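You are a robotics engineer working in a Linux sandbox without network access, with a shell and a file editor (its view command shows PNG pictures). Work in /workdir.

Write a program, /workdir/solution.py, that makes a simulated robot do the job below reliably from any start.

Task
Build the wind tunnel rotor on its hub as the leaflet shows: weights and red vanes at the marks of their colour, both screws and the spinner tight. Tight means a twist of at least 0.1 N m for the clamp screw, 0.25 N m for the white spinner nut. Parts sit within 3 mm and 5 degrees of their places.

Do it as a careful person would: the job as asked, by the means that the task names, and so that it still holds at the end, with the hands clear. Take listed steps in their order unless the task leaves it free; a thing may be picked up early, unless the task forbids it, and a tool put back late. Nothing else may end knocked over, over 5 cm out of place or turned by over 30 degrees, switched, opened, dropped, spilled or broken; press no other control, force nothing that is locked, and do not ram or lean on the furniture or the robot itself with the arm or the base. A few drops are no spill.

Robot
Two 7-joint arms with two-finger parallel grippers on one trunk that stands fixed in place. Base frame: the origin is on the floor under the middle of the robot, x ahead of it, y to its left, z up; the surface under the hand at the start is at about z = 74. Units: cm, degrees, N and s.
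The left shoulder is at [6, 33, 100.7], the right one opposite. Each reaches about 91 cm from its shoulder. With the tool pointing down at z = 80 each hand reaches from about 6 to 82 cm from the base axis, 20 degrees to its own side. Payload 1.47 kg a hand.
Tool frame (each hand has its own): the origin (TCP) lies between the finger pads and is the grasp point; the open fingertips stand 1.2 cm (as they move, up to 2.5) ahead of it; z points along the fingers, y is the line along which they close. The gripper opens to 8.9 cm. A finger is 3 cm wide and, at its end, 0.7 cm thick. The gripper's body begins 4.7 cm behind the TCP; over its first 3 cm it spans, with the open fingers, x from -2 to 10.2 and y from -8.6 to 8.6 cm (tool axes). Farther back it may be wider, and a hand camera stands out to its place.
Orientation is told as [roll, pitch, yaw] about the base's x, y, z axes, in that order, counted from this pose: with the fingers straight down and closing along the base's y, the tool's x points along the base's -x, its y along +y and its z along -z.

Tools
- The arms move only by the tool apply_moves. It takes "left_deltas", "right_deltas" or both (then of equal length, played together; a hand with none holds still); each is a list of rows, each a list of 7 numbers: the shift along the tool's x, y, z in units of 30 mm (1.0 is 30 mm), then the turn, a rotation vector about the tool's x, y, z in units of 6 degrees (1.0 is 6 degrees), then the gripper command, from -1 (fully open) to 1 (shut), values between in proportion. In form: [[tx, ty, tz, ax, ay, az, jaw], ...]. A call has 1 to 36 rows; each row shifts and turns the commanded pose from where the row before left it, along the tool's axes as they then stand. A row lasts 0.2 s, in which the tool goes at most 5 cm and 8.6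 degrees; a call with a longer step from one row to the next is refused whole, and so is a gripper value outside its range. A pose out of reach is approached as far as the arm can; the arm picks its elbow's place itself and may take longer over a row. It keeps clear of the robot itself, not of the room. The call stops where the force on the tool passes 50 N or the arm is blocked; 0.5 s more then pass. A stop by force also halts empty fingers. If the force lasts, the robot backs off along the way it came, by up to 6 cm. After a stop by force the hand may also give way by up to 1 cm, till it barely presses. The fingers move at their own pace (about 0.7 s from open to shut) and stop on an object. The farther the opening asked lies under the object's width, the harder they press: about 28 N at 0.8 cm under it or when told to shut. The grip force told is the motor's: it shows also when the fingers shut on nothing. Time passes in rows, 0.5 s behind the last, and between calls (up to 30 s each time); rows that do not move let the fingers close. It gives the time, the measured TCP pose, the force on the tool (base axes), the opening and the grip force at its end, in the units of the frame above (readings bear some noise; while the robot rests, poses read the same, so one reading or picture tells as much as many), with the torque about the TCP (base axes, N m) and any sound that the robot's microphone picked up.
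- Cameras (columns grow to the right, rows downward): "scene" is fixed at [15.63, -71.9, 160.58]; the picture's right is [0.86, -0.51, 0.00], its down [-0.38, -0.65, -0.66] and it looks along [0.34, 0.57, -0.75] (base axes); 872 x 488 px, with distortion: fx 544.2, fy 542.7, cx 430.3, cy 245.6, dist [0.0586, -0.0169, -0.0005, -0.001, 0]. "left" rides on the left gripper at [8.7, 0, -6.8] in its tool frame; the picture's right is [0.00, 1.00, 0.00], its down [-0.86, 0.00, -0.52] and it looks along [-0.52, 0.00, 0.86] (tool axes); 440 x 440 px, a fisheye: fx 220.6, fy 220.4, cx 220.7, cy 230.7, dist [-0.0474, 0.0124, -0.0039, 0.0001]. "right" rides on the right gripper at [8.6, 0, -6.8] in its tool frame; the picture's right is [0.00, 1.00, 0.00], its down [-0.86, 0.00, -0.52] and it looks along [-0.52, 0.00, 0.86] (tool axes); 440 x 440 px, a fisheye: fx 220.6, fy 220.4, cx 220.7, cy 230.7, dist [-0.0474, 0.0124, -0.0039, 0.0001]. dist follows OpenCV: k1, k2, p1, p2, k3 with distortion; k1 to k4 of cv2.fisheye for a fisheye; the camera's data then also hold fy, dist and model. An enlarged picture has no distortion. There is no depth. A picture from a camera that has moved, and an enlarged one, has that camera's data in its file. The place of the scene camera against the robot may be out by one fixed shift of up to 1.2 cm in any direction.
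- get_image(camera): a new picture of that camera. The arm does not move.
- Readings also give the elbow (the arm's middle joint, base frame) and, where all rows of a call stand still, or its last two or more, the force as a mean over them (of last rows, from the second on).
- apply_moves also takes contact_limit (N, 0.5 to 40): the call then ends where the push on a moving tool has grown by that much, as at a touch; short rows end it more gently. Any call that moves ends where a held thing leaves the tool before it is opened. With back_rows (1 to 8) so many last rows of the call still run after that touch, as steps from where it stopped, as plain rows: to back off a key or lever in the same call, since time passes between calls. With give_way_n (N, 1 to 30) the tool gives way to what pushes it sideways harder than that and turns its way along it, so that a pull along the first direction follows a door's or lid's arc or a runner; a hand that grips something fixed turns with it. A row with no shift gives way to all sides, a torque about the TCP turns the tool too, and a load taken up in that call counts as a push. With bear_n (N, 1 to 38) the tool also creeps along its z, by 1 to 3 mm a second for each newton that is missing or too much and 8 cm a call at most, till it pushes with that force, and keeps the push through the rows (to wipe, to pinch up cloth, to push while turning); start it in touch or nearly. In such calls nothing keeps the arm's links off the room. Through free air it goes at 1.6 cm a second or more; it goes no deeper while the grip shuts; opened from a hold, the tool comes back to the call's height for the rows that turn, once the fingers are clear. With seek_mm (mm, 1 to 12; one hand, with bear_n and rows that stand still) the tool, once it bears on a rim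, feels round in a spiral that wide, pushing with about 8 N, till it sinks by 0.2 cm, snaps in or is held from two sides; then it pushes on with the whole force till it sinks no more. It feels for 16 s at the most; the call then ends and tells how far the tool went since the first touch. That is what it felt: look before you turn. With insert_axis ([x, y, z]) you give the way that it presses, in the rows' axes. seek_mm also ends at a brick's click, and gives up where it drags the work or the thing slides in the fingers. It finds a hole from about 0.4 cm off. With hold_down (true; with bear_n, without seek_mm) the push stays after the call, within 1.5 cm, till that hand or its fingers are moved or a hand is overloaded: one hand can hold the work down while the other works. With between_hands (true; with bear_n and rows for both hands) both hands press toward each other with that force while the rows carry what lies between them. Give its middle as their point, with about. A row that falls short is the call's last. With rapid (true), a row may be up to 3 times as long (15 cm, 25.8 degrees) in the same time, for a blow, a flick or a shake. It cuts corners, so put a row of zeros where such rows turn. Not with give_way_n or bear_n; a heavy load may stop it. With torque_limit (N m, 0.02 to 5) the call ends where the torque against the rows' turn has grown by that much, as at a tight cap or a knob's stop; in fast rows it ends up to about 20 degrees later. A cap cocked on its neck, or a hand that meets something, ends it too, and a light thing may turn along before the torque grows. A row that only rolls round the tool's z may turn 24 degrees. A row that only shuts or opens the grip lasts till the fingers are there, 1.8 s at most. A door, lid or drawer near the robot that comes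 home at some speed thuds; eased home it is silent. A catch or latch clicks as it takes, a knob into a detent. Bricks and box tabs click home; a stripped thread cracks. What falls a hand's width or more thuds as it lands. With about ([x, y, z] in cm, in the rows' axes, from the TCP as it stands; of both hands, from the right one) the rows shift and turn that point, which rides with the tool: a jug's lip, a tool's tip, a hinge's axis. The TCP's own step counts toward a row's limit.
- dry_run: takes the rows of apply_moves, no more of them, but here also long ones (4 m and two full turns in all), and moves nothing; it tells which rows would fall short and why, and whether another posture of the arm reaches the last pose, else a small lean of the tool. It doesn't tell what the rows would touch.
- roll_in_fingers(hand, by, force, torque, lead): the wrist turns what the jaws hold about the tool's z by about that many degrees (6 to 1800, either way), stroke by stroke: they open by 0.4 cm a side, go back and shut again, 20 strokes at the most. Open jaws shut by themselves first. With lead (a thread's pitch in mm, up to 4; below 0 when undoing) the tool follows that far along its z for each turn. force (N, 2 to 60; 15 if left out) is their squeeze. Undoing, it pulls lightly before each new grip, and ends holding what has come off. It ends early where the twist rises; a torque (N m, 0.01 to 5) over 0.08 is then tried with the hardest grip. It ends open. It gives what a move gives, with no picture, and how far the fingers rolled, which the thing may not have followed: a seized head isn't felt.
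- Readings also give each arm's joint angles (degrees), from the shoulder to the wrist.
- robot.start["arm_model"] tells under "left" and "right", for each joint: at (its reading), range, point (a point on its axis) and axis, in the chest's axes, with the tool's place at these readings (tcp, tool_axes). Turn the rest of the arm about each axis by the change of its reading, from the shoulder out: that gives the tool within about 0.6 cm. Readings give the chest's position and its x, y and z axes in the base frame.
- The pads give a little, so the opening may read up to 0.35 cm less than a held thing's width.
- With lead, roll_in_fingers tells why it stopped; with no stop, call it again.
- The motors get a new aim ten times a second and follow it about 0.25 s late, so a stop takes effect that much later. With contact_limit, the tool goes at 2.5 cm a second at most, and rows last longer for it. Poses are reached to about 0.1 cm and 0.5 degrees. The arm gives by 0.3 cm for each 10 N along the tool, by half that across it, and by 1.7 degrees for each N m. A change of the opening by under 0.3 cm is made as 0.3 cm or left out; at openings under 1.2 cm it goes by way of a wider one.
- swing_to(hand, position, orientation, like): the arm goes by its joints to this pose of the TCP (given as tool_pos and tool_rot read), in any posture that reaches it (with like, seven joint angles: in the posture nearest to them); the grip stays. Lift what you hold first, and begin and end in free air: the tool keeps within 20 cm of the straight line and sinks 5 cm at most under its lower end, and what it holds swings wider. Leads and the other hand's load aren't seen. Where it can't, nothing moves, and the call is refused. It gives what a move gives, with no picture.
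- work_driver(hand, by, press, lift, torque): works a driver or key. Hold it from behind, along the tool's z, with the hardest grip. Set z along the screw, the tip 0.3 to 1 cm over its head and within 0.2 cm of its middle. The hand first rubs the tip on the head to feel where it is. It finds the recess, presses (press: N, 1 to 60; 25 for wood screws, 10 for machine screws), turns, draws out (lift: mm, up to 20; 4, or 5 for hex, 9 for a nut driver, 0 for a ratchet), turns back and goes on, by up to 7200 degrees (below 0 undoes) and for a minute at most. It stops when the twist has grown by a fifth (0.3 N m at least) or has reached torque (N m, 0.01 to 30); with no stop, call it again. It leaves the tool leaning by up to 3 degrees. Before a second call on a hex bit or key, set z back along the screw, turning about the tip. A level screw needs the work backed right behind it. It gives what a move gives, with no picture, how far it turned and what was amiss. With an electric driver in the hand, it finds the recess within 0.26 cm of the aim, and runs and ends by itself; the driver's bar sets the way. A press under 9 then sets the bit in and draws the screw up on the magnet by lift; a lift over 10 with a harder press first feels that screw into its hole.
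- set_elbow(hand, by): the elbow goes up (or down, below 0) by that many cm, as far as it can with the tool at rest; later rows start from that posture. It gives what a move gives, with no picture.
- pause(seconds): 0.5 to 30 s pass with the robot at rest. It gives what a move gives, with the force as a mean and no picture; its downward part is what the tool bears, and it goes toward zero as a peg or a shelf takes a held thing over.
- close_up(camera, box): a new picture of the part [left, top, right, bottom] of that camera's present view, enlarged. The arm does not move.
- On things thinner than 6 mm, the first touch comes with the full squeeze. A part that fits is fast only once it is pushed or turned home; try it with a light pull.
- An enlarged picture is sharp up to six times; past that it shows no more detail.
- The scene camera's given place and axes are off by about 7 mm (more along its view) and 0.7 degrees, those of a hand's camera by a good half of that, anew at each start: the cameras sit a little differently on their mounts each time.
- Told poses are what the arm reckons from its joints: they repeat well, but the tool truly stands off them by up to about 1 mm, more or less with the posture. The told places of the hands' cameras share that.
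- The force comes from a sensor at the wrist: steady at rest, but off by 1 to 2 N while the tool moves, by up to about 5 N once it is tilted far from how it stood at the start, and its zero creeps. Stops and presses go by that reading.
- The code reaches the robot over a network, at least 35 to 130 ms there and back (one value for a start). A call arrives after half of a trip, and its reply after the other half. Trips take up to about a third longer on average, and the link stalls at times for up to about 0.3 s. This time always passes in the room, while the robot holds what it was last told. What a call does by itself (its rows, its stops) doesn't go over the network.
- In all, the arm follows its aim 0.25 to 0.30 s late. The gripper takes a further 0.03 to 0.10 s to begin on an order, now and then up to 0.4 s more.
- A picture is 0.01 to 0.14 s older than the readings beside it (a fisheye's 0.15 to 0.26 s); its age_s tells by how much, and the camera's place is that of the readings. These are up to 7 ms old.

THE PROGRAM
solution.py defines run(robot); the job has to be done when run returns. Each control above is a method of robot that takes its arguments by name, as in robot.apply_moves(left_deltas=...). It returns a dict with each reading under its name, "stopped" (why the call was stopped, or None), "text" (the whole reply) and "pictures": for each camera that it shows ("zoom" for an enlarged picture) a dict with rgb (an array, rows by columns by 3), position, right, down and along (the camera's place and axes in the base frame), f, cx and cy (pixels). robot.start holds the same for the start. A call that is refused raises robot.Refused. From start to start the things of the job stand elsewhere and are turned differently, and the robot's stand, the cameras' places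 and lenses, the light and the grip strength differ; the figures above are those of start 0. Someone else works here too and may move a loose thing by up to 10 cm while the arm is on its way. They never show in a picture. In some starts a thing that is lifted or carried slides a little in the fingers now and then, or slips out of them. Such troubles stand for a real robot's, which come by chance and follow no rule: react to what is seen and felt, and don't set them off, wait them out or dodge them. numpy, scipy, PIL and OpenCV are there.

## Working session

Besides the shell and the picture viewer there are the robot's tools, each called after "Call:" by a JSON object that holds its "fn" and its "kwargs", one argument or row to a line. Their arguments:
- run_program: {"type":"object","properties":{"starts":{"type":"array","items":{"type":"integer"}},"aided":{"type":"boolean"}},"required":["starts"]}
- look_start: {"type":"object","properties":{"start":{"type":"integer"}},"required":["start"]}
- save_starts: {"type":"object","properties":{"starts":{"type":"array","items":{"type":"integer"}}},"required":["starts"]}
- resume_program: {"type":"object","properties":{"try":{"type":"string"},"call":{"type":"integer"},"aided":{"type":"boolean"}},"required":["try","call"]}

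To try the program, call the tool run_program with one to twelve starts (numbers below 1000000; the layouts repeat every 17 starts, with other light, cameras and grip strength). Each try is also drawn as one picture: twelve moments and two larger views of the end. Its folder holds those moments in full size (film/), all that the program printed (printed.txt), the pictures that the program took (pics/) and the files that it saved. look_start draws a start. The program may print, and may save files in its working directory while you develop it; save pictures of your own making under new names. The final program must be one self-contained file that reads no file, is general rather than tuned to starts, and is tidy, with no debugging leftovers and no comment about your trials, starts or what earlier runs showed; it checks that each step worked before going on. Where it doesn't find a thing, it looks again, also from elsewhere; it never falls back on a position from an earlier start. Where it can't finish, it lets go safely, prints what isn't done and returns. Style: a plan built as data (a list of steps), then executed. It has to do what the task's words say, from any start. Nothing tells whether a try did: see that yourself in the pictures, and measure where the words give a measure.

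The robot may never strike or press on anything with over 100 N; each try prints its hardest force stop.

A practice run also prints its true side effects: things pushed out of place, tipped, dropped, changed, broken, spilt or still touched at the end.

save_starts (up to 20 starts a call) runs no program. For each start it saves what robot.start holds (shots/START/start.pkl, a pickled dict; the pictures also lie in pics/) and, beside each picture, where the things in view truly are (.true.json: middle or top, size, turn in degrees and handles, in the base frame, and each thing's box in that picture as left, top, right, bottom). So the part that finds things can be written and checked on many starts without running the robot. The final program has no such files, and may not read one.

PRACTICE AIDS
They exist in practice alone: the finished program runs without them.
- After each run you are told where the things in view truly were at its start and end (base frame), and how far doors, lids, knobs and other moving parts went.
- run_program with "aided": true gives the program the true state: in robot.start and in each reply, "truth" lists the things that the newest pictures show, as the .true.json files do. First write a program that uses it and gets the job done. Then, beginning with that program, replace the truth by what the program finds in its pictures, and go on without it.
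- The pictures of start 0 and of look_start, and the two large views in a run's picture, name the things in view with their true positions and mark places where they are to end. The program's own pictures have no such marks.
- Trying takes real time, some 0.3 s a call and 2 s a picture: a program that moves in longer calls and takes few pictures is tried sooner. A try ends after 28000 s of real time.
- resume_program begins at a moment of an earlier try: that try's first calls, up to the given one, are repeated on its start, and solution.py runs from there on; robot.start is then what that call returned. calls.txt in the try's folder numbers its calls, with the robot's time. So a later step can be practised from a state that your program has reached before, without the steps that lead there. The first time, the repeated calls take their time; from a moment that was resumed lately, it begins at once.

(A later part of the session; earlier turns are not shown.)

```bash
cd /workdir && cat src/40_find*
```

```text
# ---------------------------------------------------------- finding things

class Survey:
    """Views of one area, laid over each other as seen from above."""

    CELL = 0.25

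    def __init__(self, views, low, high, known=(), floor=BENCH):
        if not views:
            raise Lost("no camera gets a view of the place")
        self.views, self.low, self.floor = views, np.array(low, float), floor
        self.size = tuple(int(n) for n in (np.array(high) - low) / self.CELL)
        self.weights = []
        for view in views:
            pixels = np.stack(np.meshgrid(*(np.arange(n) for n in view.size)), -1)
            steep = np.maximum(-view.rays(pixels)[..., 2], 0) ** 8
            self.weights.append(steep.astype(np.float32))
        self.cover(known)
        self.bare = self.bench = np.ones(self.size[::-1], np.uint8)

    def find_bench(self):
        """Marks where the bench is, and where it is bare."""
        other, seen = self.plan("not bench", BENCH)
        bare = cv2.morphologyEx(np.uint8((other < 0.3) * seen), cv2.MORPH_OPEN, np.ones((5, 5)))
        count, labels, stats, _ = cv2.connectedComponentsWithStats(bare)
        if count < 2:
            raise Lost("the bench is not to be seen")
        self.bare = np.uint8(labels == 1 + np.argmax(stats[1:, cv2.CC_STAT_AREA]))
        top = cv2.fillConvexPoly(0 * bare, cv2.convexHull(cv2.findNonZero(self.bare)), 1)
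        self.bench = cv2.erode(top, np.ones((7, 7)))
        return self

    def rule_out(self, place, radius):
        """Notes that the bench is not free round this place."""
        cv2.circle(self.bench, self.cells(place).tolist(), int(radius / self.CELL), 0, -1)

    def cover(self, things):
        """Leaves out what the fingers and these things hide; of wooden things, only their holes."""
        pieces = [piece for thing in things if thing.kind not in (TRAY_KIND, RACK_KIND) for piece in thing.pieces]
        for thing in (t for t in things if t.kind in LEDGES):
            pieces += placed(thing.where @ shift(z=LEDGES[thing.kind] + 0.1), SPOTS[thing.kind])
        pieces = [piece for piece in pieces if piece[:, 2].max() > self.floor + 0.05]
        for view, weight in zip(self.views, self.weights):
            weight[cv2.dilate(silhouette(view, pieces + view.fingers), np.ones((5, 5), np.uint8)) > 0] = 0

    def plan(self, colour, z):
        """How much each cell at this height has the colour, and whether it was seen."""
        total, weights = 0.0, 1e-9
        cells = np.array([[self.CELL, 0, self.low[0]], [0, self.CELL, self.low[1]], [0, 0, z], [0, 0, 1]])
        for view, weight in zip(self.views, self.weights):
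            lens = np.array([[view.f[0], 0, view.centre[0]], [0, view.f[1], view.centre[1]], [0, 0, 1]])
            weight = weight * (1 - 0.99 * channel(view, "glare")) if colour == "yellow" else weight
            both = cv2.warpPerspective(cv2.merge([channel(view, colour) * weight, weight]),
                                       lens @ inv(view.pose)[:3] @ cells, self.size,
                                       flags=cv2.INTER_LINEAR | cv2.WARP_INVERSE_MAP)
            total, weights = total + both[..., 0], weights + both[..., 1]
        return total / weights, (weights > 1e-3).astype(np.float32)

    def point(self, column, row, z=BENCH):
        return np.array([*(self.low + self.CELL * np.array([column, row])), z])

    def cells(self, points):
        return np.round((np.asarray(points)[..., :2] - self.low) / self.CELL).astype(np.int32)

    def peaks(self, plan, z, apart):
        """The high values of a plan and their places, the highest first."""
        plan = plan.copy()
        while True:
            row, column = np.unravel_index(plan.argmax(), plan.shape)
            yield float(plan[row, column]), self.point(column, row, z)
            cv2.circle(plan, (int(column), int(row)), int(apart / self.CELL), 0, -1)

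    def stencil(self, pieces, radius):
        n = int(radius / self.CELL)
        mask = np.zeros((2 * n + 1, 2 * n + 1), np.uint8)
        for piece in pieces:
            corners = piece[:, :2] / self.CELL + n
            cv2.fillConvexPoly(mask, np.round(corners[hull_of(corners)] * 16).astype(np.int32), 1, shift=4)
        return mask

    def matches(self, kind, rest, most, least=0.2):
        """The places where a thing that lies this way may be: (score, pose), the best first."""
        mark = kind.marked(rest)
        middle = middle_of(mark)
        reach = np.linalg.norm((np.vstack(mark) - middle)[:, :2], axis=1).max()
        colour, seen = self.plan(kind.colour, middle[2])
        around = colour = colour + 0.3 * (1 - seen)
        if kind.colour == "metal" and self.floor == BENCH:
            # Shadows look like metal too, but have no bare bench round them.
            around = np.maximum(colour, 1.5 * self.plan("clutter", middle[2])[0] + 1 - seen)
        rim = cv2.getStructuringElement(cv2.MORPH_ELLIPSE, (2 * int(2.5 + reach / 4) + 1,) * 2)
        circular = kind is CLAMP or kind.round and tilt_of(rest) < 1
        yaws = np.arange(0, 360, 360 if circular else min(30, round(45 / reach)))
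        best, best_yaw = np.zeros_like(colour), np.zeros_like(colour)
        for yaw in yaws:
            inside = self.stencil(placed(turn(z=yaw) @ pose(-middle), mark), reach + 2.5)
            band = cv2.dilate(inside, rim) - inside
            score = cv2.filter2D(colour, -1, inside / inside.sum()) - cv2.filter2D(around, -1, band / band.sum())
            best_yaw[score > best] = yaw
            best = np.maximum(best, score)
        peaks = itertools.islice(self.peaks(best * self.bench, middle[2], 1.2 + 0.3 * reach), most)
        return [(score, pose(place) @ turn(z=best_yaw.T[tuple(self.cells(place))]) @ pose(-middle) @ rest)
                for score, place in peaks if score > least]


def spot_hub(survey):
    """The best match for the hub's coloured marks: (score up to 1, pose)."""
    top = BENCH + HUB_HEIGHT
    red, vivid, white = (survey.plan(colour, top)[0] for colour in ("red", "vivid", "white"))
    face = survey.stencil([HUB_BODY], 9).astype(np.float32)
    best = (0.0, None)
    for yaw in range(-90, 90, 5):
        score = cv2.filter2D(white, -1, face / face.sum())
        for plan, (shape, _) in zip((vivid, red), HUB_MARKS):
            marks = survey.stencil(placed(turn(z=yaw), shape), 9)
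            score *= np.maximum(cv2.filter2D(plan, -1, (1.2 * marks - 0.2 * face) / marks.sum()), 0)
        score, place = next(survey.peaks(score, top, 1))
        if score > best[0]:
            best = (score, pose(place) @ turn(z=yaw))
    return best


def best_views(views, point, most=3):
    """The views that show this point best."""
    def merit(view):
        off = np.abs(view.project(point) / view.size - 0.5).max()
        return unit(view.eye - point)[2] - 2 * max(off - 0.3, 0)
    return sorted((v for v in views if v.shows(v.project(point), 5)), key=merit, reverse=True)[:most]


def presence(views, colour, pieces):
    """How much of this colour the views show where these pieces are."""
    shares = [cv2.mean(channel(view, colour), silhouette(view, pieces))[0]
              for view in best_views(views, middle_of(pieces))]
    return float(np.mean(shares)) if shares else 0.0


def grain(views, thing, known):
    """How much fine pattern, such as a thread's, there is on a thing in the view that shows least of it."""
    grains = []
    for view in best_views(views, thing.middle):
        scale, light = view.scale(thing.middle), np.log(tints(view)[3] + 0.1)
        inside = cv2.erode(silhouette(view, thing.pieces), np.ones((int(0.25 * scale),) * 2)) > 0
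        if inside.any() and exposure([view], thing, known) > 0.7:
            fine, coarse = (cv2.GaussianBlur(light, (0, 0), blur * scale) for blur in (0.012, 0.05))
            grains.append(np.median(np.abs(fine - coarse)[inside]))
    return min(grains, default=0.0)


def exposure(views, thing, known):
    """The share of a thing that the known ones do not hide in these views."""
    points = put(thing.where, thing.kind.skin[:, :3])
    return float(np.mean([~np.any([other.hides(points, view.eye) for other in known], 0) for view in views] or 0))


def weigh(views, kind, guess, freedom, search, known):
    """The thing that fits these views best near the guess, with a quality from 0 to 1."""
    mark = kind.marked(guess)
    clear = [view for view in best_views(views, middle_of(mark), 4)
             if kind is not BRASS_WEIGHT or presence([view], "glare", mark) < 0.5]
    views = best_views(clear or views, middle_of(mark))
    where, share = fit(views, kind.features, guess, freedom, 0.35, search, known)
    return Thing(kind, where, share * min(1.0, 2 * presence(views, kind.colour, kind.marked(where))))


def is_new(thing, known):
    return all(norm(thing.middle - other.middle) > 0.5 + 0.5 * min(thing.kind.radius, other.kind.radius)
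               for other in known if other.kind.radius < 2 * thing.kind.radius)


def footing(thing, known, propped):
    """How likely it is, from 0 to 1, that the bench and the known things bear a thing in this pose.

    A vane is borne on both sides of its balance point. A round part leans only on a prop and sinks into no top.
    """
    kind, points = thing.kind, thing.kind.skin

    def room(things, part=points, floor=BENCH):
        return clearance(things, part, [thing.where], floor=floor)
    needs_prop = propped and (kind.round or kind is CLAMP)
    if room(known, floor=0 if needs_prop else BENCH) > 0.7:
        return 0.0
    if kind in VANES:
        root = points[:, 0] < BALANCE_POINT
        return 1 - 0.4 * ramp(max(room(known, points[root]), room(known, points[~root])), 0.5, 1.0)
    return float(not kind.round or room([t for t in known if t.kind in LEDGES]) > -0.5)


def in_holders(survey, kind, known, seats=()):
    """What may be parts of this kind at their places in the tray or the rack, or in these seats."""
    holder, slots = SLOTS.get(kind, (None, []))
    places = [*seats, *(thing.where @ slot for thing in known if thing.kind is holder for slot in slots)]
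    freedom = PLAY_IN_SLOT.get(kind, (0.1, 0.1, 0, 0, 0, 0 if kind.round else 2))
    return [weigh(survey.views, kind, where, freedom, 0, known) for where in places
            if is_new(Thing(kind, where), known) and presence(survey.views, kind.colour, kind.marked(where)) > 0.2]


def lying_near(views, kind, guess, known, propped):
    """The thing that lies near the guess, flat or propped up by something."""
    freedom = (1, 1, 2, 15, 15, 15) if propped else (1, 1, 0, 0, 0, 10)
    search = 2.0 if propped else 2.5 if kind is LEAFLET else 0.6
    thing = weigh(views, kind, guess, freedom, search, known)
    in_sight = min(1.0, 0.3 + 1.4 * exposure(best_views(views, thing.middle), thing, known))
    thing.quality = (thing.quality * in_sight - 0.08 * propped) * footing(thing, known, propped)
    if kind.round and thing.corners[:, 2].min() < BENCH:
        thing.where = kind.settled(thing.where)
    return thing


def lying_about(survey, kind, known, propped=False):
    """What may be things of this kind lying on the survey's floor."""
    matches = [match for rest in kind.rests for match in survey.matches(kind, kind.settled(rest, survey.floor), 3)]
    things = []
    for (score, where), spin in itertools.product(matches, SPINS.get(kind, (0,))):
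        centre = pose(middle_of(kind.marked(where)))
        where = centre @ turn(z=spin) @ inv(centre) @ where
        faces_away = kind is LEAFLET and where[:2, 0] @ unit(where[:2, 3]) < 0.4
        if score > 0.55 * max(s for s, _ in matches) and not faces_away and is_new(Thing(kind, where), known):
            things.append(lying_near(survey.views, kind, where, known, propped))
            things[-1].quality *= min(1.0, 0.3 + 1.3 * score)
    return things


def rolled_over(views, vane, known):
    """The other ways in which a vane may lie along the same line."""
    return [lying_near(views, vane.kind, vane.where @ BLADE_AXIS @ turn(x=roll) @ inv(BLADE_AXIS), known, True)
            for roll in range(0, 360, 30)]


def on_end(views, screw, known):
    """The same screw standing on its tip or on its head, if one of these rare poses fits very well."""
    neck, floor = pose(put(screw.where, SHANK * EZ)), screw.corners[:, 2].min()
    things = (lying_near(views, screw.kind, screw.kind.settled(neck @ turn(y=tilt), floor), known, False)
              for tilt in (0, 180))
    return [thing for thing in things if thing.quality > 0.87]


def on_ledges(views, kind, known):
    """What may be parts of this kind that have fallen onto the tray, the rack, the hub or the disc."""
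    things = []
    for bearer in (t for t in known if t.kind in LEDGES and kind in GRIPS):
        seeing = [view for view in views if silhouette(view, bearer.pieces, 0.1).any()]
        middle, half = bearer.middle[:2], bearer.kind.radius + 2 * kind.radius
        if len(seeing) > 1:
            survey = Survey(seeing, middle - half, middle + half, known, bearer.where[2, 3] + LEDGES[bearer.kind])
            things += lying_about(survey, kind, known) + lying_about(survey, kind, known, propped=True)
    return things


def spot(survey, kind, count, known):
    """Up to count things of this kind that are not among the known ones."""
    found, maybe = [], in_holders(survey, kind, known)

    def accept(least, sure_from=0.45):
        before = len(found)
        for thing in sorted(maybe, key=lambda t: -t.quality):
            if len(found) < count and thing.quality > least and is_new(thing, known + found):
                thing.sure = thing.quality > sure_from and tilt_of(thing.where) < 1 and kind is not CLAMP
                found.append(thing)
                survey.cover([thing])
        return len(found) > before

    accept(0.4)
    while len(found) < count:
        maybe += lying_about(survey, kind, known + found)
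        if not accept(0.12 if kind is LEAFLET else 0.25):
            maybe += on_ledges(survey.views, kind, known + found)
            accept(0.3, sure_from=1)
            break
    return found


def identify(views, kind, place, known, seats):
    """The likeliest thing of this kind in close views of a place, or None."""
    half = kind.radius + 6
    survey = Survey(views, place[:2] - half, place[:2] + half, [t for t in known if t.kind is not HUB])
    best = Thing(kind, None, 0.0)
    for search in (lambda: in_holders(survey, kind, known, seats) + lying_about(survey, kind, known),
                   lambda: lying_about(survey, kind, known, propped=True) + on_ledges(views, kind, known),
                   lambda: rolled_over(views, best, known) if kind in VANES and best.quality else [],
                   lambda: on_end(views, best, known) if kind is CLAMP_SCREW and best.quality else []):
        for thing in search() if best.quality < 0.75 else ():
            if kind.colour == "metal":      # any shadow looks a little like it
                thing.quality *= ramp(thing.quality, 0.2, 0.65)
            if kind is CLAMP_SCREW and thing.quality > best.quality:
                thing.quality *= ramp(grain(views, thing, known), 0.015, 0.035)
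            best = max(best, thing, key=lambda t: t.quality)
    return best if best.quality else None


def in_fingers(own, other, kind, guess, hide, askew=0.0):
    """Where a held thing is, by the views of the hand that holds it and of the other: (pose, share found).

    It may have slid along the pads and turned between them, and may meet them so many degrees askew.
    Of a screw its own hand sees too little, so it is placed across the other's line of sight only.
    """
    if kind is CLAMP_SCREW:
        return fit([other], kind.features, guess, (0.5, 0.5, 0, 2, 2, 2), 0.2, 0.6, hide, other.pose[:3, :3])
    views, pads, axes, best = [own, other], own.tool @ shift(z=1.5), own.tool[:3, :3], (guess, 0.0)
    freedom = (1, 0.1, 1, askew, 15, 4 if kind is CLAMP else askew)
    for angle, search in ((0, 0), (0, 0.8), *itertools.product((0, -12, 12, -26, 26, -45, 45), [1.8])):
        turned = pads @ turn(y=angle) @ inv(pads) @ guess
        for searched in (views, [other]) if search else (views,):
            where, _ = fit(searched, kind.features, turned, freedom, 0.35, search, hide, axes)
            where, _ = fit(views, kind.features, where, freedom, 0.3, 0, hide, axes)
            share = np.mean([fit([view], kind.features, where, np.zeros(6), 0.1, 0, hide)[1] for view in views])
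            best = max(best, (where, share - 0.02 * search - abs(angle) / 500), key=lambda found: found[1])
        if search and best[1] > (0.8 if kind.colour == "metal" else 0.65):
            break
    return best
```

```bash
cd /workdir && cat src/28_kinds.py src/50_cell.py
```

```text
# ------------------------------------------------------ the sorts of things

BOTH_WAYS = [np.eye(4), turn(z=180)]
ROUND = [turn(z=angle) for angle in range(0, 360, 15)]
STANDING_OR_LYING = ((0, 0), (0, 90))
VANE_RESTS = ((-75.5, -3.1), (0, 14), (90, -8), (125, 0), (170, 2))


def reversible(length):
    return ROUND + [shift(z=length) @ turn(x=180) @ spin for spin in ROUND]


def circle(radius, x=0.0, y=0.0, z=0.0):
    return lathe((radius, z)) + (x, y, 0)


FOREARM = Kind("forearm", FOREARM_SHAPE)
HUB = Kind("hub", [HUB_BODY, put(turn(z=-22.5), box(-7.5, 7.5, -7.5, 7.5, -HUB_HEIGHT, -5.0)),
                   lathe((5.5, -5.4), (5.5, -2.4), sides=12), *SHAFT, *(POST + place for place in POSTS)],
           "steel", HUB_MARKS)
ROTOR = Kind("rotor", [lathe((SWEEP, -0.6), (SWEEP, 2.0))])
SHEET = np.vstack([box(0, 0, -21.1, 21.1, 0, 0), box(14.3, 14.3, -21.1, 21.1, 26.3, 26.3)])
LEAFLET = Kind("leaflet", [np.vstack([SHEET, box(-0.3, 18.7, -21.3, 21.3, 0, 0)])], "print",
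               [([SHEET], "print"), ([SHEET], "any")], mark=[box(0, 6, -21, 21, 0, 0)])
TRAY_HOLES = {"weight": [(x, -2.1, 0.8) for x in (-6.3, -2.1, 2.1, 6.3)],
              "pin": [(x, 2.1, 0.7) for x in (-6.3, -2.1)], "screw": [(x, 2.1, 0.38) for x in (2.1, 6.3)]}
TRAY_KIND = Kind("tray", TRAY, "wood", [(TRAY, "wood"), (
    [circle(r, x, y, TRAY_HEIGHT) for holes in TRAY_HOLES.values() for x, y, r in holes], "any")])
RACK_KIND = Kind("rack", RACK, "not bench", [(RACK, "wood"), ([box(-1.7, 1.7, -16.8, 16.8, 2.6, 2.6)], "any")])
STAND_KIND = Kind("stand", STAND, "wood", [(STAND, "wood"), (placed(IN_STAND, [DRIVER_BODY]), "orange")])
DRIVER = Kind("driver", DRIVER_SHAPE, "orange", [([DRIVER_BODY], "orange"), ([BIT_TIP], "any")],
              rests=((90, 0),), mark=[box(-2.1, 2.1, -2.1, 2.1, 22.1, 22.1)])
BLUE_WEIGHT = Kind("blue weight", WEIGHT, "blue", rests=STANDING_OR_LYING, alike=reversible(2.8))
BRASS_WEIGHT = Kind("brass weight", WEIGHT, "yellow", None, STANDING_OR_LYING, [circle(0.7, z=2.7)], reversible(2.8))
DOWEL = Kind("dowel pin", PIN, "metal", [(PIN, "any")], STANDING_OR_LYING, [circle(0.55, z=4.4)], reversible(4.4))
RED_VANE = Kind("red vane", VANE, "red", rests=VANE_RESTS)
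BLACK_VANE = Kind("black vane", VANE, "black", rests=VANE_RESTS)
VANES = (RED_VANE, BLACK_VANE)
DISC_HOLES = [circle(r, s * x, s * y, 0.2) for s in (1, -1) for r, x, y in ((0.38, 3.6, 0), (0.7, 0, 3.6))]
CLAMP = Kind("clamp disc", DISC, "white", [(DISC, "any"), (DISC_HOLES, "any")], alike=BOTH_WAYS)
CLAMP_SCREW = Kind("screw", SCREW, "metal", [(SCREW, "any")], rests=((0, 75),), alike=ROUND)
YELLOW = Kind("yellow ring", YELLOW_RING, "yellow", alike=ROUND)
GREEN = Kind("green ring", GREEN_RING, "green", alike=ROUND)
NUT = Kind("spinner", SPINNER, "white", [(SPINNER, "any")], rests=((0, 106), (0, 0)), alike=ROUND)

# The places in the tray and the rack where each sort of part is kept.
SLOTS = {kind: (TRAY_KIND, [shift(x, y, z) for x, y, _ in TRAY_HOLES[holes]])
         for kind, holes, z in ((BLUE_WEIGHT, "weight", 0.6), (BRASS_WEIGHT, "weight", 0.6), (DOWEL, "pin", 0.6),
                                (CLAMP_SCREW, "screw", 1.12))}
SLOTS[RED_VANE] = SLOTS[BLACK_VANE] = (RACK_KIND, RACK_SLOTS)
SLOTS[DRIVER] = (STAND_KIND, [IN_STAND @ turn(z=spin) for spin in (0, -28, 28)])
PLAY_IN_SLOT = {DRIVER: (0.4, 0.4, 0, 0, 0, 8), CLAMP_SCREW: (0.1, 0.1, 0.15, 0, 0, 0)}
# The heights of the tops that a part may fall onto, and the spots on them that could be taken for a part.
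LEDGES = {TRAY_KIND: TRAY_HEIGHT, RACK_KIND: RACK_HEIGHT, HUB: 0, CLAMP: DISC_THICKNESS}
SOCKET = box(-1.1, 1.1, -0.7, 0.7, 0, 0)
SPOTS = {TRAY_KIND: [circle(r, x, y) for holes in TRAY_HOLES.values() for x, y, r in holes],
         RACK_KIND: [SOCKET + slot[1, 3] * EY for slot in RACK_SLOTS],
         HUB: [*HUB_MARKS[0][0], *RED_MARKS, *(circle(0.8) + place for place in PIN_HOLES),
               *(put(socket, SOCKET) for socket in SOCKETS)],
         CLAMP: [hole * (1, 1, 0) for hole in DISC_HOLES]}
# The turns that a thing's colour alone, seen from above, does not tell apart.
SPINS = {LEAFLET: (0, 180), TRAY_KIND: (0, 180), RACK_KIND: (0, 180), CLAMP_SCREW: range(0, 360, 60),
         CLAMP: range(0, 180, 12)}
STOCK = ((LEAFLET, 1), (CLAMP, 1), (RACK_KIND, 1), (TRAY_KIND, 1), (YELLOW, 1), (GREEN, 1), (RED_VANE, 2),
         (BLACK_VANE, 6), (NUT, 1), (BLUE_WEIGHT, 2), (BRASS_WEIGHT, 2), (DOWEL, 2), (CLAMP_SCREW, 2))


# ----------------------------------------------------------- the workplace

AREA = ((15, -105), (105, 85))      # the corners of all that the arms can see
LOWEST_WAY = BENCH + 9              # the tool crosses the bench no lower than this
BEYOND_DOUBT = 0.55                 # the quality of a find that ends a search

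Way = namedtuple("Way", "spare path")


class Workplace:
    """The two arms, what they know of the bench, and their ways across it."""

    def __init__(self, robot):
        self.arms = [Arm(robot, "left"), Arm(robot, "right")]
        self.things = []
        self.survey = None
        self.hub, self.blue_holes = None, []
        self.rounds = 0         # how often the bench has been looked over
        self.setbacks = 0       # how often the present step has failed

    def other(self, arm):
        return self.arms[arm is self.arms[0]]

    def loose(self, kind):
        return [t for t in self.things if t.kind is kind and not t.fitted]

    def obstacles(self, *but):
        """All that stands on the bench or is fitted, but for the things named."""
        return [t for t in self.things if t not in but and all(t is not arm.load for arm in self.arms)]

    def elbow_room(self, arm, goals, most=1.0):
        """How far the arm's forearm keeps from all things at these poses; below 0 if one is out of reach."""
        postures = []
        for goal in goals:
            postures.append(arm.posture(goal))
            if postures[-1] is None:
                return -1.0
        return clearance(self.obstacles(), FOREARM.skin, map(arm.chain.forearm, postures), most)

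    # Travel.

    def forearm_spare(self, arm, path):
        """By how much the forearm keeps clear on this path; below 0 if it comes too near or falls short."""
        things, postures = self.obstacles() + self.other(arm).bulk, list(arm.chain.track(arm.joints, [arm.aim, *path]))
        poses = [arm.chain.forearm(q) for q in postures]
        short = max(gap(arm.chain.forward(q)[0], where)[0] for q, where in zip(postures[1:], path))
        room = clearance(things, FOREARM.skin, poses) - clearance(things, FOREARM.skin, poses[:1], 0.8)
        return min(room, -short / (1 + short)) + 0.3

    def ways(self, arm, goal):
        """Ways to a pose, the lowest first, each with the room that the hand has to spare on it."""
        points, things = arm.skin, self.obstacles() + self.other(arm).bulk
        at_ends = 0.8 * clearance(things, points, [arm.aim, goal], 2.5) - 0.05
        far, angle = gap(arm.aim, goal)
        step = 1.6 if arm.load else 3.0

        def spare(path, need=min(at_ends, 0.1)):
            return clearance(things, points, path, need, need - 2) - need

        def drawn_back(where):
            """Back along the fingers, or else away from the hub, till there is nothing overhead."""
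            backs = [where @ shift(z=-back) for back in (0, 3, 6, 9, 12)]
            if arm.load:
                away = heading(put(where @ inv(arm.grip.tool), arm.load.kind.middle) - self.hub[:3, 3])
                backs += [moved(where, ray(away + aside, back)) for back in (2, 4, 7, 10) for aside in (0, -45, 45)]
            return next((b for b in backs if spare(through([where, b, moved(b, 11 * EZ)], 1.0)) >= 0), where)

        def raised(where, height):
            where = at_height(where, max(height, where[2, 3]))
            for _ in range(8 if where[2, 3] == height else 0):
                if norm(put(where, (0, 0, -25)) - arm.chain.shoulder) < 60 or arm.chain.solve(where) is not None:
                    break
                where = moved(where, ray(arm.bearing(where[:3, 3]), -2))
            return where

        def has_room(where):
            way = min(norm((where - end)[:2, 3]) + gap(where, end)[1] / 6 for end in (out, back))
            return spare([where], min(2.0, at_ends + 0.2 * way)) >= 0

        def lowered(across):
            """The same crossing, high only where it has to be."""
            levels = [next((z for z in np.arange(LOWEST_WAY, where[2, 3]) if has_room(at_height(where, z))),
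                           where[2, 3]) for where in across]
            levels = ndimage.maximum_filter([out[2, 3], *levels[1:-1], back[2, 3]], 3)
            levels = np.minimum(np.maximum.accumulate(levels), np.maximum.accumulate(levels[::-1])[::-1])
            rows = np.arange(len(levels))
            return [at_height(where, max(levels - 1.4 * abs(rows - row))) for row, where in enumerate(across)]

        direct = arm.glide(arm.aim, goal, step)
        yield Way(spare([arm.aim, *direct], at_ends if far < 9 and angle < 20 else 2.0), direct)
        out, back = drawn_back(arm.aim), drawn_back(goal)
        for height in (LOWEST_WAY, 86, 89, 92, 96, 100, 105, 110, 116, 122):
            across = [raised(out, height), *arm.glide(raised(out, height), raised(back, height), step)]
            room = spare(across, 2.0)
            low = lowered(across) if arm.load and room >= 0 else []
            for middle in ([low] if low and all(map(has_room, low)) else []) + [across]:
                rise, sink = through([arm.aim, out, middle[0]], step), through([middle[-1], back, goal], step)
                yield Way(min(room, spare(rise + sink)), rise + middle + middle[-1:] + sink)
        if gap(arm.trail[-1], arm.aim)[0] < 1 and gap(arm.trail[0], goal)[0] < 2:
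            retraced = line(arm.aim, arm.trail[-1]) + arm.trail[::-1] + line(arm.trail[0], goal)
            yield Way(spare(retraced), retraced)

    def best_way(self, arm, goal):
        """The first way to a pose that is clear, or else the one that comes nearest to it."""
        best = Way(-np.inf, [])
        for spare, path in self.ways(arm, goal):
            if spare > best.spare:
                best = max(best, Way(min(spare, self.forearm_spare(arm, path)), path), key=lambda way: way.spare)
            if best.spare >= 0:
                break
        return best

    def cross(self, arm, way, within):
        trace("no clear way", way.spare) if way.spare < 0 else None
        if way.spare < -1:
            raise Trouble(f"there is no clear way for the {arm.name} arm")
        arm.trail = [arm.aim, *way.path]
        arm.go(way.path, within)

    def travel(self, arm, goal, within=0.3):
        """Goes to a pose, with the other arm out of the way unless it holds something."""
        if not arm.load and clearance(self.obstacles(), arm.skin, [goal]) < 0.5:
            arm.open(arm.opening)       # in a tight spot the fingers must not be on their way still
        if clearance(self.obstacles(), arm.skin, [goal]) < -0.3:
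            raise Trouble(f"there is no room where the {arm.name} hand has to go")
        if not self.other(arm).load:
            self.park(self.other(arm))
        way = self.best_way(arm, goal)
        if way.spare < -0.3 or not arm.load and arm.has_strayed():
            self.park(arm)
            way = self.best_way(arm, goal)
        self.cross(arm, way, within)

    def park(self, arm):
        if gap(arm.aim, arm.home)[0] > 2:
            self.cross(arm, self.best_way(arm, arm.home), 1.0)
            if not arm.load or arm.has_strayed():
                arm.swing(arm.home)

    def unfold(self):
        """Takes both arms up and apart."""
        for arm in self.arms:
            arm.follow(line(arm.aim, moved(arm.aim, max(arm.home[2, 3] - arm.aim[2, 3], 0) * EZ)))
            arm.follow(line(arm.aim, pose(arm.home[:3, 3], arm.aim[:3, :3])))
            arm.swing(arm.home)

    # Looking.

    def vantage(self, arm, target, toward, distance, screens):
        """A clear pose from which the arm's camera sees the target past the screens, or None."""
        other = self.other(arm)
        points, things = arm.skin, self.obstacles() + (other.bulk if other.load else [])
        screens = [thing for thing in screens if thing.distance(np.r_[target, 0][None], 1) > 0]
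        clear = (where for where in arm.viewpoints(target, toward, distance)[:900]
                 if not any(thing.hides(target[None], put(where, arm.camera[:3, 3])) for thing in screens)
                 and clearance(things, points, [where], 2.5, 2.5) >= 2.5 and self.elbow_room(arm, [where], 3) >= 3)
        return next((where for where in itertools.islice(clear, 12)
                     if not other.load or self.best_way(arm, where).spare >= 0), None)

    def look(self, arm, target, toward, distance, border, screens=()):
        """Goes and takes a picture; the list is empty if there is no place to take it from."""
        arm.opening = arm.opening if arm.load else FULL_OPENING
        where = self.vantage(arm, np.asarray(target, float), toward, distance, screens)
        if where is None:
            return []
        self.travel(arm, where, 0.5)
        arm.follow([arm.aim])
        return [arm.close_up(target, border)]

    def look_round(self, place, distance, border):
        """Pictures of a place from above and from two sides, by the nearer arm; after a setback from other sides."""
        arm = min(self.arms, key=lambda a: norm(place - a.chain.shoulder) + 100 * bool(a.load))
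        views = []
        for aside, elevation in ((-90, 58), (0, 90), (90, 58), (180, 50), (0, 58)):
            toward = slant(arm.bearing(place) + aside + wrap(50 * self.setbacks, 180), elevation)
            for view in self.look(arm, place, toward, distance, border, self.obstacles()) if len(views) < 3 else ():
                views += [view] if all(norm(view.eye - other.eye) > 0.2 * distance for other in views) else []
        return views

    def scan(self, xs, ys, distance, border):
        """Pictures from above a grid of places, each taken by the arm on its side."""
        views = {arm: [] for arm in self.arms}
        for column, y in enumerate(ys):
            arm = self.arms[int(y < 0)]
            for x in xs[::1 if column % 2 else -1]:
                views[arm] += self.look(arm, (x, y, BENCH), EZ, distance, border)
        return views

    def calibrate(self, arm, guess):
        """Finds the hub's pose for this arm, and with it how the arm's camera sits."""
        centre, bearing = guess[:3, 3], arm.bearing(guess[:3, 3])
        views = []
        for azimuth, elevation in ((-110, 38), (-60, 68), (0, 45), (60, 68), (110, 38)):
            views += self.look(arm, centre, slant(bearing + azimuth, elevation), 26, 9.5)
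        where, _ = fit(views, HUB_MARKS, guess, (2, 2, 0.05, 0, 0, 5), 0.4, 2.0, arm=arm)
        where[2, 3] = guess[2, 3]
        where, share = fit(views, HUB_MARKS, where, (1, 1, 0.05, 0, 0, 2), 0.2, 0,
                           [Thing(HUB, moved(where, -0.3 * EZ))], arm=arm)
        trace("calibrated", arm.name, where[:3, 3], round(heading(where[:3, 0]), 1), round(share, 2), arm.fix[:3, 3], len(views))
        if share < 0.6:
            raise Trouble("the hub's marks are not clear")
        arm.hub = where
        return views

    def find_hub(self, overviews, others):
        score, guess = max((spot_hub(overview) for overview in overviews), key=lambda found: found[0])
        trace("hub", round(score, 2))
        if score < 0.003:
            raise Lost("the hub is not to be seen")
        self.things = [Thing(HUB, guess), *others]
        for arm in self.arms[::-1]:
            views = self.calibrate(arm, guess)
        blue = [presence(views, "blue", placed(arm.hub, [circle(1.2) + p])) for p in HUB_RINGS]
        self.blue_holes = list(np.argsort(blue)[2:])
        self.hub = self.things[0].where = arm.hub
        self.things[0].fitted = True

    def stand_at(self, place):
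        """Looks for the driver's stand under this place."""
        arm = self.arms[int(place[1] < 0)]
        views = [view for side in (-90, 90)
                 for view in self.look(arm, place, slant(arm.bearing(place) + side, 75), 36, 13)]
        if not views:
            return None
        tried = []
        for _, top in Survey(views, place[:2] - 20, place[:2] + 20).matches(DRIVER, shift(z=BENCH) @ IN_STAND, 1):
            for spin in range(0, 180, 30):
                guess = top @ turn(z=spin) @ inv(IN_STAND)
                tried.append(Thing(STAND_KIND, *fit(views, STAND_KIND.features, guess, (1, 1, 0, 0, 0, 15), 0.8, 1.2)))
        stand = max(tried, key=lambda t: t.quality, default=None)
        note(views, STAND_KIND, stand.where) if stand else None
        trace("stand", place, stand and stand.quality)
        return stand if stand and stand.quality > 0.35 else None

    def find_driver(self, overview):
        """The driver's stand and the driver in it."""
        height = BENCH + 16
        orange = cv2.GaussianBlur(overview.plan("orange", height)[0], (0, 0), 8)
        places = (place for _, place in itertools.islice(overview.peaks(orange, height, 15), 3))
        stand = next(filter(None, map(self.stand_at, places)), None)
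        return [stand, Thing(DRIVER, stand.where @ IN_STAND)] if stand else []

    def take_stock(self):
        """Looks over the whole bench, each time from other places, and finds all that is not fitted."""
        self.rounds += 1
        offset = 6.0 * (self.rounds % 3 - 1)
        near, far = (self.scan([x + offset], np.arange(40, -66, -26.0)[::way], 56, 42)
                     for x, way in ((56, -1), (80, 1)))
        wide = {arm: near[arm] + far[arm] for arm in self.arms}
        known = [t for t in self.things if t.fitted]
        for arm in self.arms if not known else ():
            arm.balance[:] = white_balance(near[arm])
        overview = Survey(sum(wide.values(), []), *AREA).find_bench()
        tools = self.loose(STAND_KIND) + self.loose(DRIVER) if known and self.loose(DRIVER) else []
        if not known:
            tall = self.find_driver(overview) + spot(overview, LEAFLET, 1, [])
            self.find_hub([Survey(views, *AREA) for views in near.values()], tall)
            for arm in self.arms:
                for view in wide[arm]:
                    view.correct(arm.fix)
            overview = Survey(overview.views, *AREA).find_bench()
        known = [t for t in self.things if t.fitted] + (tools or self.find_driver(overview))
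        known += spot(overview, LEAFLET, 1, [])
        ys = known[0].middle[1] + offset + np.arange(57, -58, -19.0)
        views = sum(self.scan(np.array([38, 57, 76]) - offset / 2, ys, 42, 20).values(), [])
        self.survey = Survey(views, *AREA, known).find_bench()
        for kind, count in STOCK:
            missing = count - sum(t.kind is kind for t in known)
            found = spot(self.survey, kind, missing, known) if missing else []
            unseen = [Thing(kind, t.where) for t in self.loose(kind) if is_new(t, known + found)]
            known += (found + unseen)[:missing]
        self.things = known
        trace("stock", " ".join(f"{t.kind.name[:5]}:{t.quality:.2f}" for t in known if not t.fitted))

    def examine(self, kind, place, seats=()):
        """Looks closely at a place, and once more at a find that lies off its middle. Returns the find, if any."""
        for _ in range(2):
            views = self.look_round(place, 15 + 1.7 * kind.radius, kind.radius + 2.5)
            best = identify(views, kind, place, self.obstacles(), seats) if len(views) > 1 else None
            trace("examined", kind.name, place, *((best.middle - place, tilt_of(best.where), best.quality) if best else ()))
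            note(views, kind, best.where) if best else None
            if not best or best.quality < 0.15 or norm(best.middle - place) < 2.2:
                break
            place = best.middle
        return Thing(kind, best.where, best.quality, True) if best and best.quality > 0.35 else None

    def pick_out(self, kind, survey, best=None):
        """Examines the likeliest places in a survey till a find is beyond doubt. Returns the best find, if any."""
        for maybe in spot(survey, kind, 3, self.obstacles()):
            if not best or best.quality < BEYOND_DOUBT:
                best = max(best, self.examine(kind, maybe.middle), key=lambda t: t.quality if t else 0)
        return best

    def reckon_falls(self):
        """Takes what was lost in mid-air to have fallen straight down."""
        for thing in (t for t in self.obstacles() if not t.sure and not t.fitted):
            while clearance(self.obstacles(thing), thing.kind.skin, [thing.where]) > 0.3:
                thing.where = moved(thing.where, -0.3 * EZ)

    def make_sure(self, thing, *seats):
        """Finds a thing again: at its place, in a seat right under it or near by. Forgets it if it is not there."""
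        self.things.remove(thing)
        kind, place = thing.kind, thing.middle
        above = [place - put(seat, kind.middle) for seat in seats]
        found = self.examine(kind, place, [s for s, d in zip(seats, above) if norm(d[:2]) < 2 and d[2] > -0.3])
        views = self.look_round(place, 36, 18) if not found or found.quality < BEYOND_DOUBT else []
        if views:
            found = self.pick_out(kind, Survey(views, place[:2] - 22, place[:2] + 22, self.obstacles()), found)
        self.things += [found] if found else []
        return found
```

```bash
cd /workdir && cat src/60_handling.py
```

```text
# ---------------------------------------------------------------- handling

# depth: from how far above its seat a part may meet something. entered: within what height of
# its seat it is surely in its last guide.
Fitting = namedtuple("Fitting", "depth entered")
FITTINGS = {BLUE_WEIGHT: Fitting(1.6, 1.25), BRASS_WEIGHT: Fitting(1.6, 1.25), DOWEL: Fitting(1.6, 1.5),
            RED_VANE: Fitting(1.8, 1.4), BLACK_VANE: Fitting(1.8, 1.4), CLAMP: Fitting(6.5, 1.0),
            CLAMP_SCREW: Fitting(0.5, 0.25), YELLOW: Fitting(4.4, 2.4), GREEN: Fitting(2.6, 0.7),
            NUT: Fitting(0.4, 0.2), DRIVER: Fitting(6.5, 5.0)}
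PECKS = [ray(first + 60 * k, radius) for first, radius in ((0, 0.16), (30, 0.3)) for k in range(6)]


class Handler(Planner):
    """Takes things up, carries them and puts them in or down."""

    def sight(self, arm, thing, within=0.7):
        """Where the arm's camera shows a thing to lie, or None if it is not at its place."""
        view = arm.close_up(thing.corners, 1.5)
        where, share = fit([view], thing.kind.features, thing.where, (0.5, 0.5, 0, 0, 0, 4), 0.25, 0.7,
                           self.obstacles(thing))
        far, angle = gap(where, thing.where)
        trace("sight", thing.kind.name, (where - thing.where)[:2, 3], angle, share)
        note([view], thing.kind, where)
        return where if share > 0.35 and far < within and angle < 8 else None

    def reach_for(self, arm, thing, grip):
        """From where it hovers, brings the open fingers round a thing; for a very low one, onto the bench."""
        goal = thing.where @ grip.tool
        if self.forearm_spare(arm, line(arm.aim, goal)) < -0.4:
            raise Trouble(f"the {arm.name} forearm has no room on the way to the {thing.kind.name}")
        beyond = 0.4 if put(goal, (0, 0, tip_of(grip.width)))[2] < BENCH + 0.12 else 0.0
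        short = arm.feel(goal @ shift(z=beyond), step=0.5, via=goal @ shift(z=1.5 - HOVER)) - beyond
        trace("reach", short, (inv(goal) @ arm.pose)[:3, 3])
        if short > 0.35:
            thing.sure = False
            raise Trouble(f"the fingers met something on their way to the {thing.kind.name}")

    def close_on(self, arm, thing, grip):
        before = arm.pose
        arm.open(0)
        trace("width", arm.width, grip.width)
        under, over = (0.6 * grip.width, grip.play - 0.3) if grip.loose else (0.45, 0.35)
        if not max(0.15, grip.width - under) < arm.width < grip.width + over:
            thing.sure = False
            raise Trouble(f"the fingers closed to {arm.width:.1f} cm, which is not the {thing.kind.name}'s width")
        off = (inv(thing.where @ grip.tool) @ before)[:3, 3]
        arm.load, arm.grip = thing, replace(grip, tool=grip.tool @ shift(off[0], 0, off[2]))

    def take(self, thing, stance):
        """Grips a thing and lifts it clear."""
        _, arm, grip, thing.where = stance
        arm.opening = grip.width + grip.play
        for _ in range(2):
            self.travel(arm, thing.where @ grip.tool @ shift(z=-HOVER))
            where = self.sight(arm, thing)
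            if where is None:
                thing.sure = False
                raise Lost(f"the {thing.kind.name} is not where it was")
            thing.where = where
            self.reach_for(arm, thing, grip)
            where = self.sight(arm, thing)
            if where is not None and gap(where, thing.where)[0] < 0.35:
                break
        self.close_on(arm, thing, grip)
        self.lift(arm)

    def lift(self, arm):
        """Draws the load straight up till it is free of whatever it stands in, as far as there is headroom."""
        thing, things = arm.load, self.obstacles()
        heights = np.arange(1.0, 10.0)
        free = [clearance(things, thing.kind.skin, [moved(thing.where, d * EZ)]) >= 0.5 for d in heights]
        rise = next((d for d, here, above in zip(heights, free, free[1:]) if here and above), 8) + 0.5
        roofs = [Thing(Kind("roof", [piece]), np.eye(4)) for other in things for piece in other.pieces
                 if piece[:, 2].min() > thing.corners[:, 2].max()]
        for over, points in ((things, hand(round(arm.width, 1)).skin), (roofs, arm.skin)):
            least = clearance(over, points, [arm.aim], 0.2, floor=0) - 0.1
            rise = next((d - 0.4 for d in np.arange(0.5, rise, 0.5)
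                         if clearance(over, points, [moved(arm.aim, d * EZ)], floor=0) < least), rise)
        if arm.feel(moved(arm.aim, rise * EZ), 25, 0.5) > 0.7:
            self.let_go(arm)
            raise Trouble(f"the {thing.kind.name} does not come free")

    def let_go(self, arm):
        """Opens the fingers a little and draws the hand back."""
        if arm.load and arm.load is not self.other(arm).load:
            arm.load.sure = False
        arm.load = None
        if arm.width > arm.opening + 0.12:
            arm.open(arm.width + RELEASE)
        arm.follow(line(arm.aim, arm.aim @ shift(z=-HOVER), 1.5))
        arm.aim = arm.pose

    def hand_over(self, giving, taking):
        giver, taker = giving.arm, taking.arm
        thing, features = giver.load, giver.load.kind.features
        self.travel(giver, giving.where @ giver.grip.tool)
        taker.opening = taking.grip.width + taking.grip.play
        where = taking.where
        for _ in range(3):
            hover = where @ taking.grip.tool @ shift(z=-HOVER)
            self.travel(taker, hover)
            views = [arm.close_up(put(where, thing.kind.corners), 1.2) for arm in (taker, giver)]
            fingers = [Thing(Kind("fingers", finger_pieces(giver.width)), giver.pose)]
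            where, share = in_fingers(views[1], views[0], thing.kind, where, fingers, askew=2)
            where, _ = fit(views[:1], features, where, (0.1, 0.1, 0, 0, 0, 0), 0.15, 0, fingers, taker.pose[:3, :3])
            trace("handover", (inv(taking.where) @ where)[:3, 3], rotv(inv(taking.where) @ where), share)
            note(views, thing.kind, where)
            if share < 0.3:
                raise Trouble(f"the {thing.kind.name} is not to be made out in the {giver.name} hand")
            if gap(hover, where @ taking.grip.tool @ shift(z=-HOVER))[0] < 1.5:
                break
        giver.grip, thing.where = replace(giver.grip, tool=inv(where) @ giver.pose), where
        self.reach_for(taker, thing, taking.grip)
        self.close_on(taker, thing, taking.grip)
        self.let_go(giver)

    def carry(self, thing, route):
        """Takes a thing up unless it is held, and hands it on as the route says. Returns the last stance."""
        self.failures.update((start.arm, start.grip) for start, _ in route)
        trace("route", thing.kind.name, thing.middle, [(s.arm.name, s.grip.width, round(s.cost + e.cost, 1)) for s, e in route])
        if route[0][0].arm.load is not thing:
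            self.take(thing, route[0][0])
        for (_, giving), (taking, _) in zip(route, route[1:]):
            self.hand_over(giving, taking)
        return route[-1][1]

    def view_of_load(self, arm):
        """The other hand's view of the load. The arm turns the load toward that hand till it can take one."""
        helper, thing, radius = self.other(arm), arm.load, arm.load.kind.radius

        def flank(tool):
            """The side of the fingers that faces the helper, away from the hand's own camera."""
            return math.copysign(1, tool[1, 1] * helper.side) * tool[:3, 1] - 0.6 * tool[:3, 0]
        for share in (0.2, 0.6, 1.0, None):
            target = np.r_[thing.middle[:2], min(thing.middle[2], put(arm.aim, (0, 0, tip_of(arm.width)))[2] - 1.4)]
            for view in self.look(helper, target, slant(heading(flank(arm.aim)), 25), max(22, 14 + 1.5 * radius),
                                  radius + 2, self.obstacles() + arm.bulk[:1]):
                self.park(helper)
                return view
            if share is None:
                raise Trouble(f"the {helper.name} camera gets no view of the {thing.kind.name}")
            nearer = pose(target + share * np.r_[MIDDLE - target[:2], 0])
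            turned = max((nearer @ turn(z=angle) @ pose(-target) @ arm.aim for angle in range(-90, 91, 15)),
                         key=lambda tool: (arm.posture(tool) is not None, flank(tool)[1] * helper.side))
            raised = [moved(turned, rise * EZ) for rise in range(0, 26, 2)]
            self.travel(arm, max(raised, key=lambda where: clearance(self.obstacles(), arm.skin, [where], 3)))

    def check_load(self, arm, thorough=False):
        """Sees how the load sits in the fingers. If it has shifted, the other hand's camera looks too."""
        thing, features, things = arm.load, arm.load.kind.features, self.obstacles()
        view = arm.close_up(thing.corners, 1.2)
        guess, spin = view.tool @ inv(arm.grip.tool), 2 if thing.kind is CLAMP else 0
        where, share = fit([view], features, guess, (0.08, 0.05, 0.1, 0, 0, spin), 0.2, 0.5, things, view.tool[:3, :3])
        trace("load", (inv(view.tool) @ where - inv(arm.grip.tool))[:3, 3], gap(where, guess)[1], share)
        if thorough or share < 0.45 or gap(where, guess)[0] > 0.18:
            other, view = self.view_of_load(arm), arm.close_up(thing.corners, 1.5)
            guess, things = view.tool @ inv(arm.grip.tool), things + arm.bulk[:1]
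            where, share = in_fingers(view, other, thing.kind, guess, things)
            where, _ = fit([view], features, where, (0.1, 0.05, 0, 0, 0, 0), 0.15, 0, things, view.tool[:3, :3])
            trace("load2", (inv(view.tool) @ where - inv(arm.grip.tool))[:3, 3], gap(where, guess)[1], share, 1)
            note([other], thing.kind, where)
            if share < 0.3:
                raise Trouble(f"the {thing.kind.name} is not to be made out in the {arm.name} hand")
        note([view], thing.kind, where)
        arm.grip = replace(arm.grip, tool=inv(where) @ view.tool)

    def hover(self, arm, where, thorough=False):
        """Brings the load to a pose, allowing for how it sits in the fingers."""
        self.travel(arm, where @ arm.grip.tool)
        self.check_load(arm, thorough)
        if gap(arm.aim, where @ arm.grip.tool)[0] > 0.6:
            self.travel(arm, where @ arm.grip.tool)

    def lower(self, arm, goal):
        """Lowers the load from where it hovers. Tells whether it went in."""
        entered = FITTINGS[arm.load.kind].entered
        left = arm.sink(goal[2, 3], gently=arm.load.kind is CLAMP_SCREW)
        trace("insert", arm.load.kind.name, left, arm.read("force"), (arm.pose - goal)[:2, 3])
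        if 0.25 < left < entered:
            left = arm.push(goal[2, 3] + 0.1, 20) - goal[2, 3]
            trace("pushed", left)
        return left < max(0.25, entered - 0.5)

    def grope(self, arm, goal):
        """Brings the load to one place after the other where its hole may be."""
        yield
        if arm.load.kind in (DOWEL, CLAMP_SCREW):
            above = (FITTINGS[arm.load.kind].depth + 0.4) * EZ
            for offset in PECKS:
                arm.move(moved(goal, above + offset), 0.5, 0.08)
                yield
        else:
            for _ in range(2):
                arm.seek(0.35)
                yield

    def insert(self, arm, seat):
        """Puts the load into its seat, and keeps hold of it."""
        kind, depth = arm.load.kind, FITTINGS[arm.load.kind].depth
        for attempt in range(3):
            self.hover(arm, moved(seat, (depth + 2) * EZ), attempt > 0)
            goal = seat @ arm.grip.tool
            arm.move(moved(goal, (depth + 0.4) * EZ), within=0.06)
            if any(self.lower(arm, goal) for _ in self.grope(arm, goal)):
                return
            self.lift(arm)
        raise Trouble(f"the {kind.name} does not go into its place")

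    def set_down(self, arm, where):
        goal = where @ arm.grip.tool
        self.travel(arm, moved(goal, 4 * EZ))
        if arm.feel(moved(goal, -1.5 * EZ)) > 3.2:
            self.survey.rule_out(arm.load.middle, arm.load.kind.radius + 3)
            raise Trouble(f"the place for the {arm.load.kind.name} is not free")
        self.let_go(arm)

    def put_aside(self, thing, seat=None):
        """Moves a thing to a handy place on the bench. Tells whether there was a way to do so."""
        thing = thing if thing.sure else self.make_sure(thing)
        route = thing and self.detour(thing, seat)
        if route:
            end = self.carry(thing, route)
            self.set_down(end.arm, end.where)
        return bool(route)

    def put_away(self, arm):
        """Frees a hand: the driver goes back into its stand, anything else onto the bench."""
        thing = arm.load
        self.lift(arm)
        for stand in self.loose(STAND_KIND) if thing.kind is DRIVER else ():
            seat, start = stand.where @ IN_STAND, Stance(0, arm, arm.grip, thing.where)
            end = self.stance(arm, thing, seat, arm.grip)
            route = [(start, end)] if end else self.relay(thing, [start], seat, sum(GRIPS[DRIVER], []))
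            if route:
                arm = self.carry(thing, route).arm
                self.insert(arm, seat)
                self.let_go(arm)
                thing.where, thing.sure = seat, True
                return
        end = next(self.lay_downs(thing, arm, arm.grip, thing.middle[:2]), None)
        self.set_down(arm, end.where if end else self.plain_way_down(arm))

    def free_hands(self):
        """Gets both hands empty and clear of everything."""
        self.reckon_falls()
        for arm in sorted(self.arms, key=lambda a: bool(a.load)):
            if arm.load:
                self.put_away(arm)
            elif clearance(self.obstacles() + self.other(arm).bulk, arm.skin, [arm.aim], 1.5) < 1.5:
                self.let_go(arm)

    def give_up_load(self, arm):
        """The last resort: sets the load down by feel, right where it is."""
        if arm.load:
            arm.sink(BENCH)
            self.let_go(arm)
```

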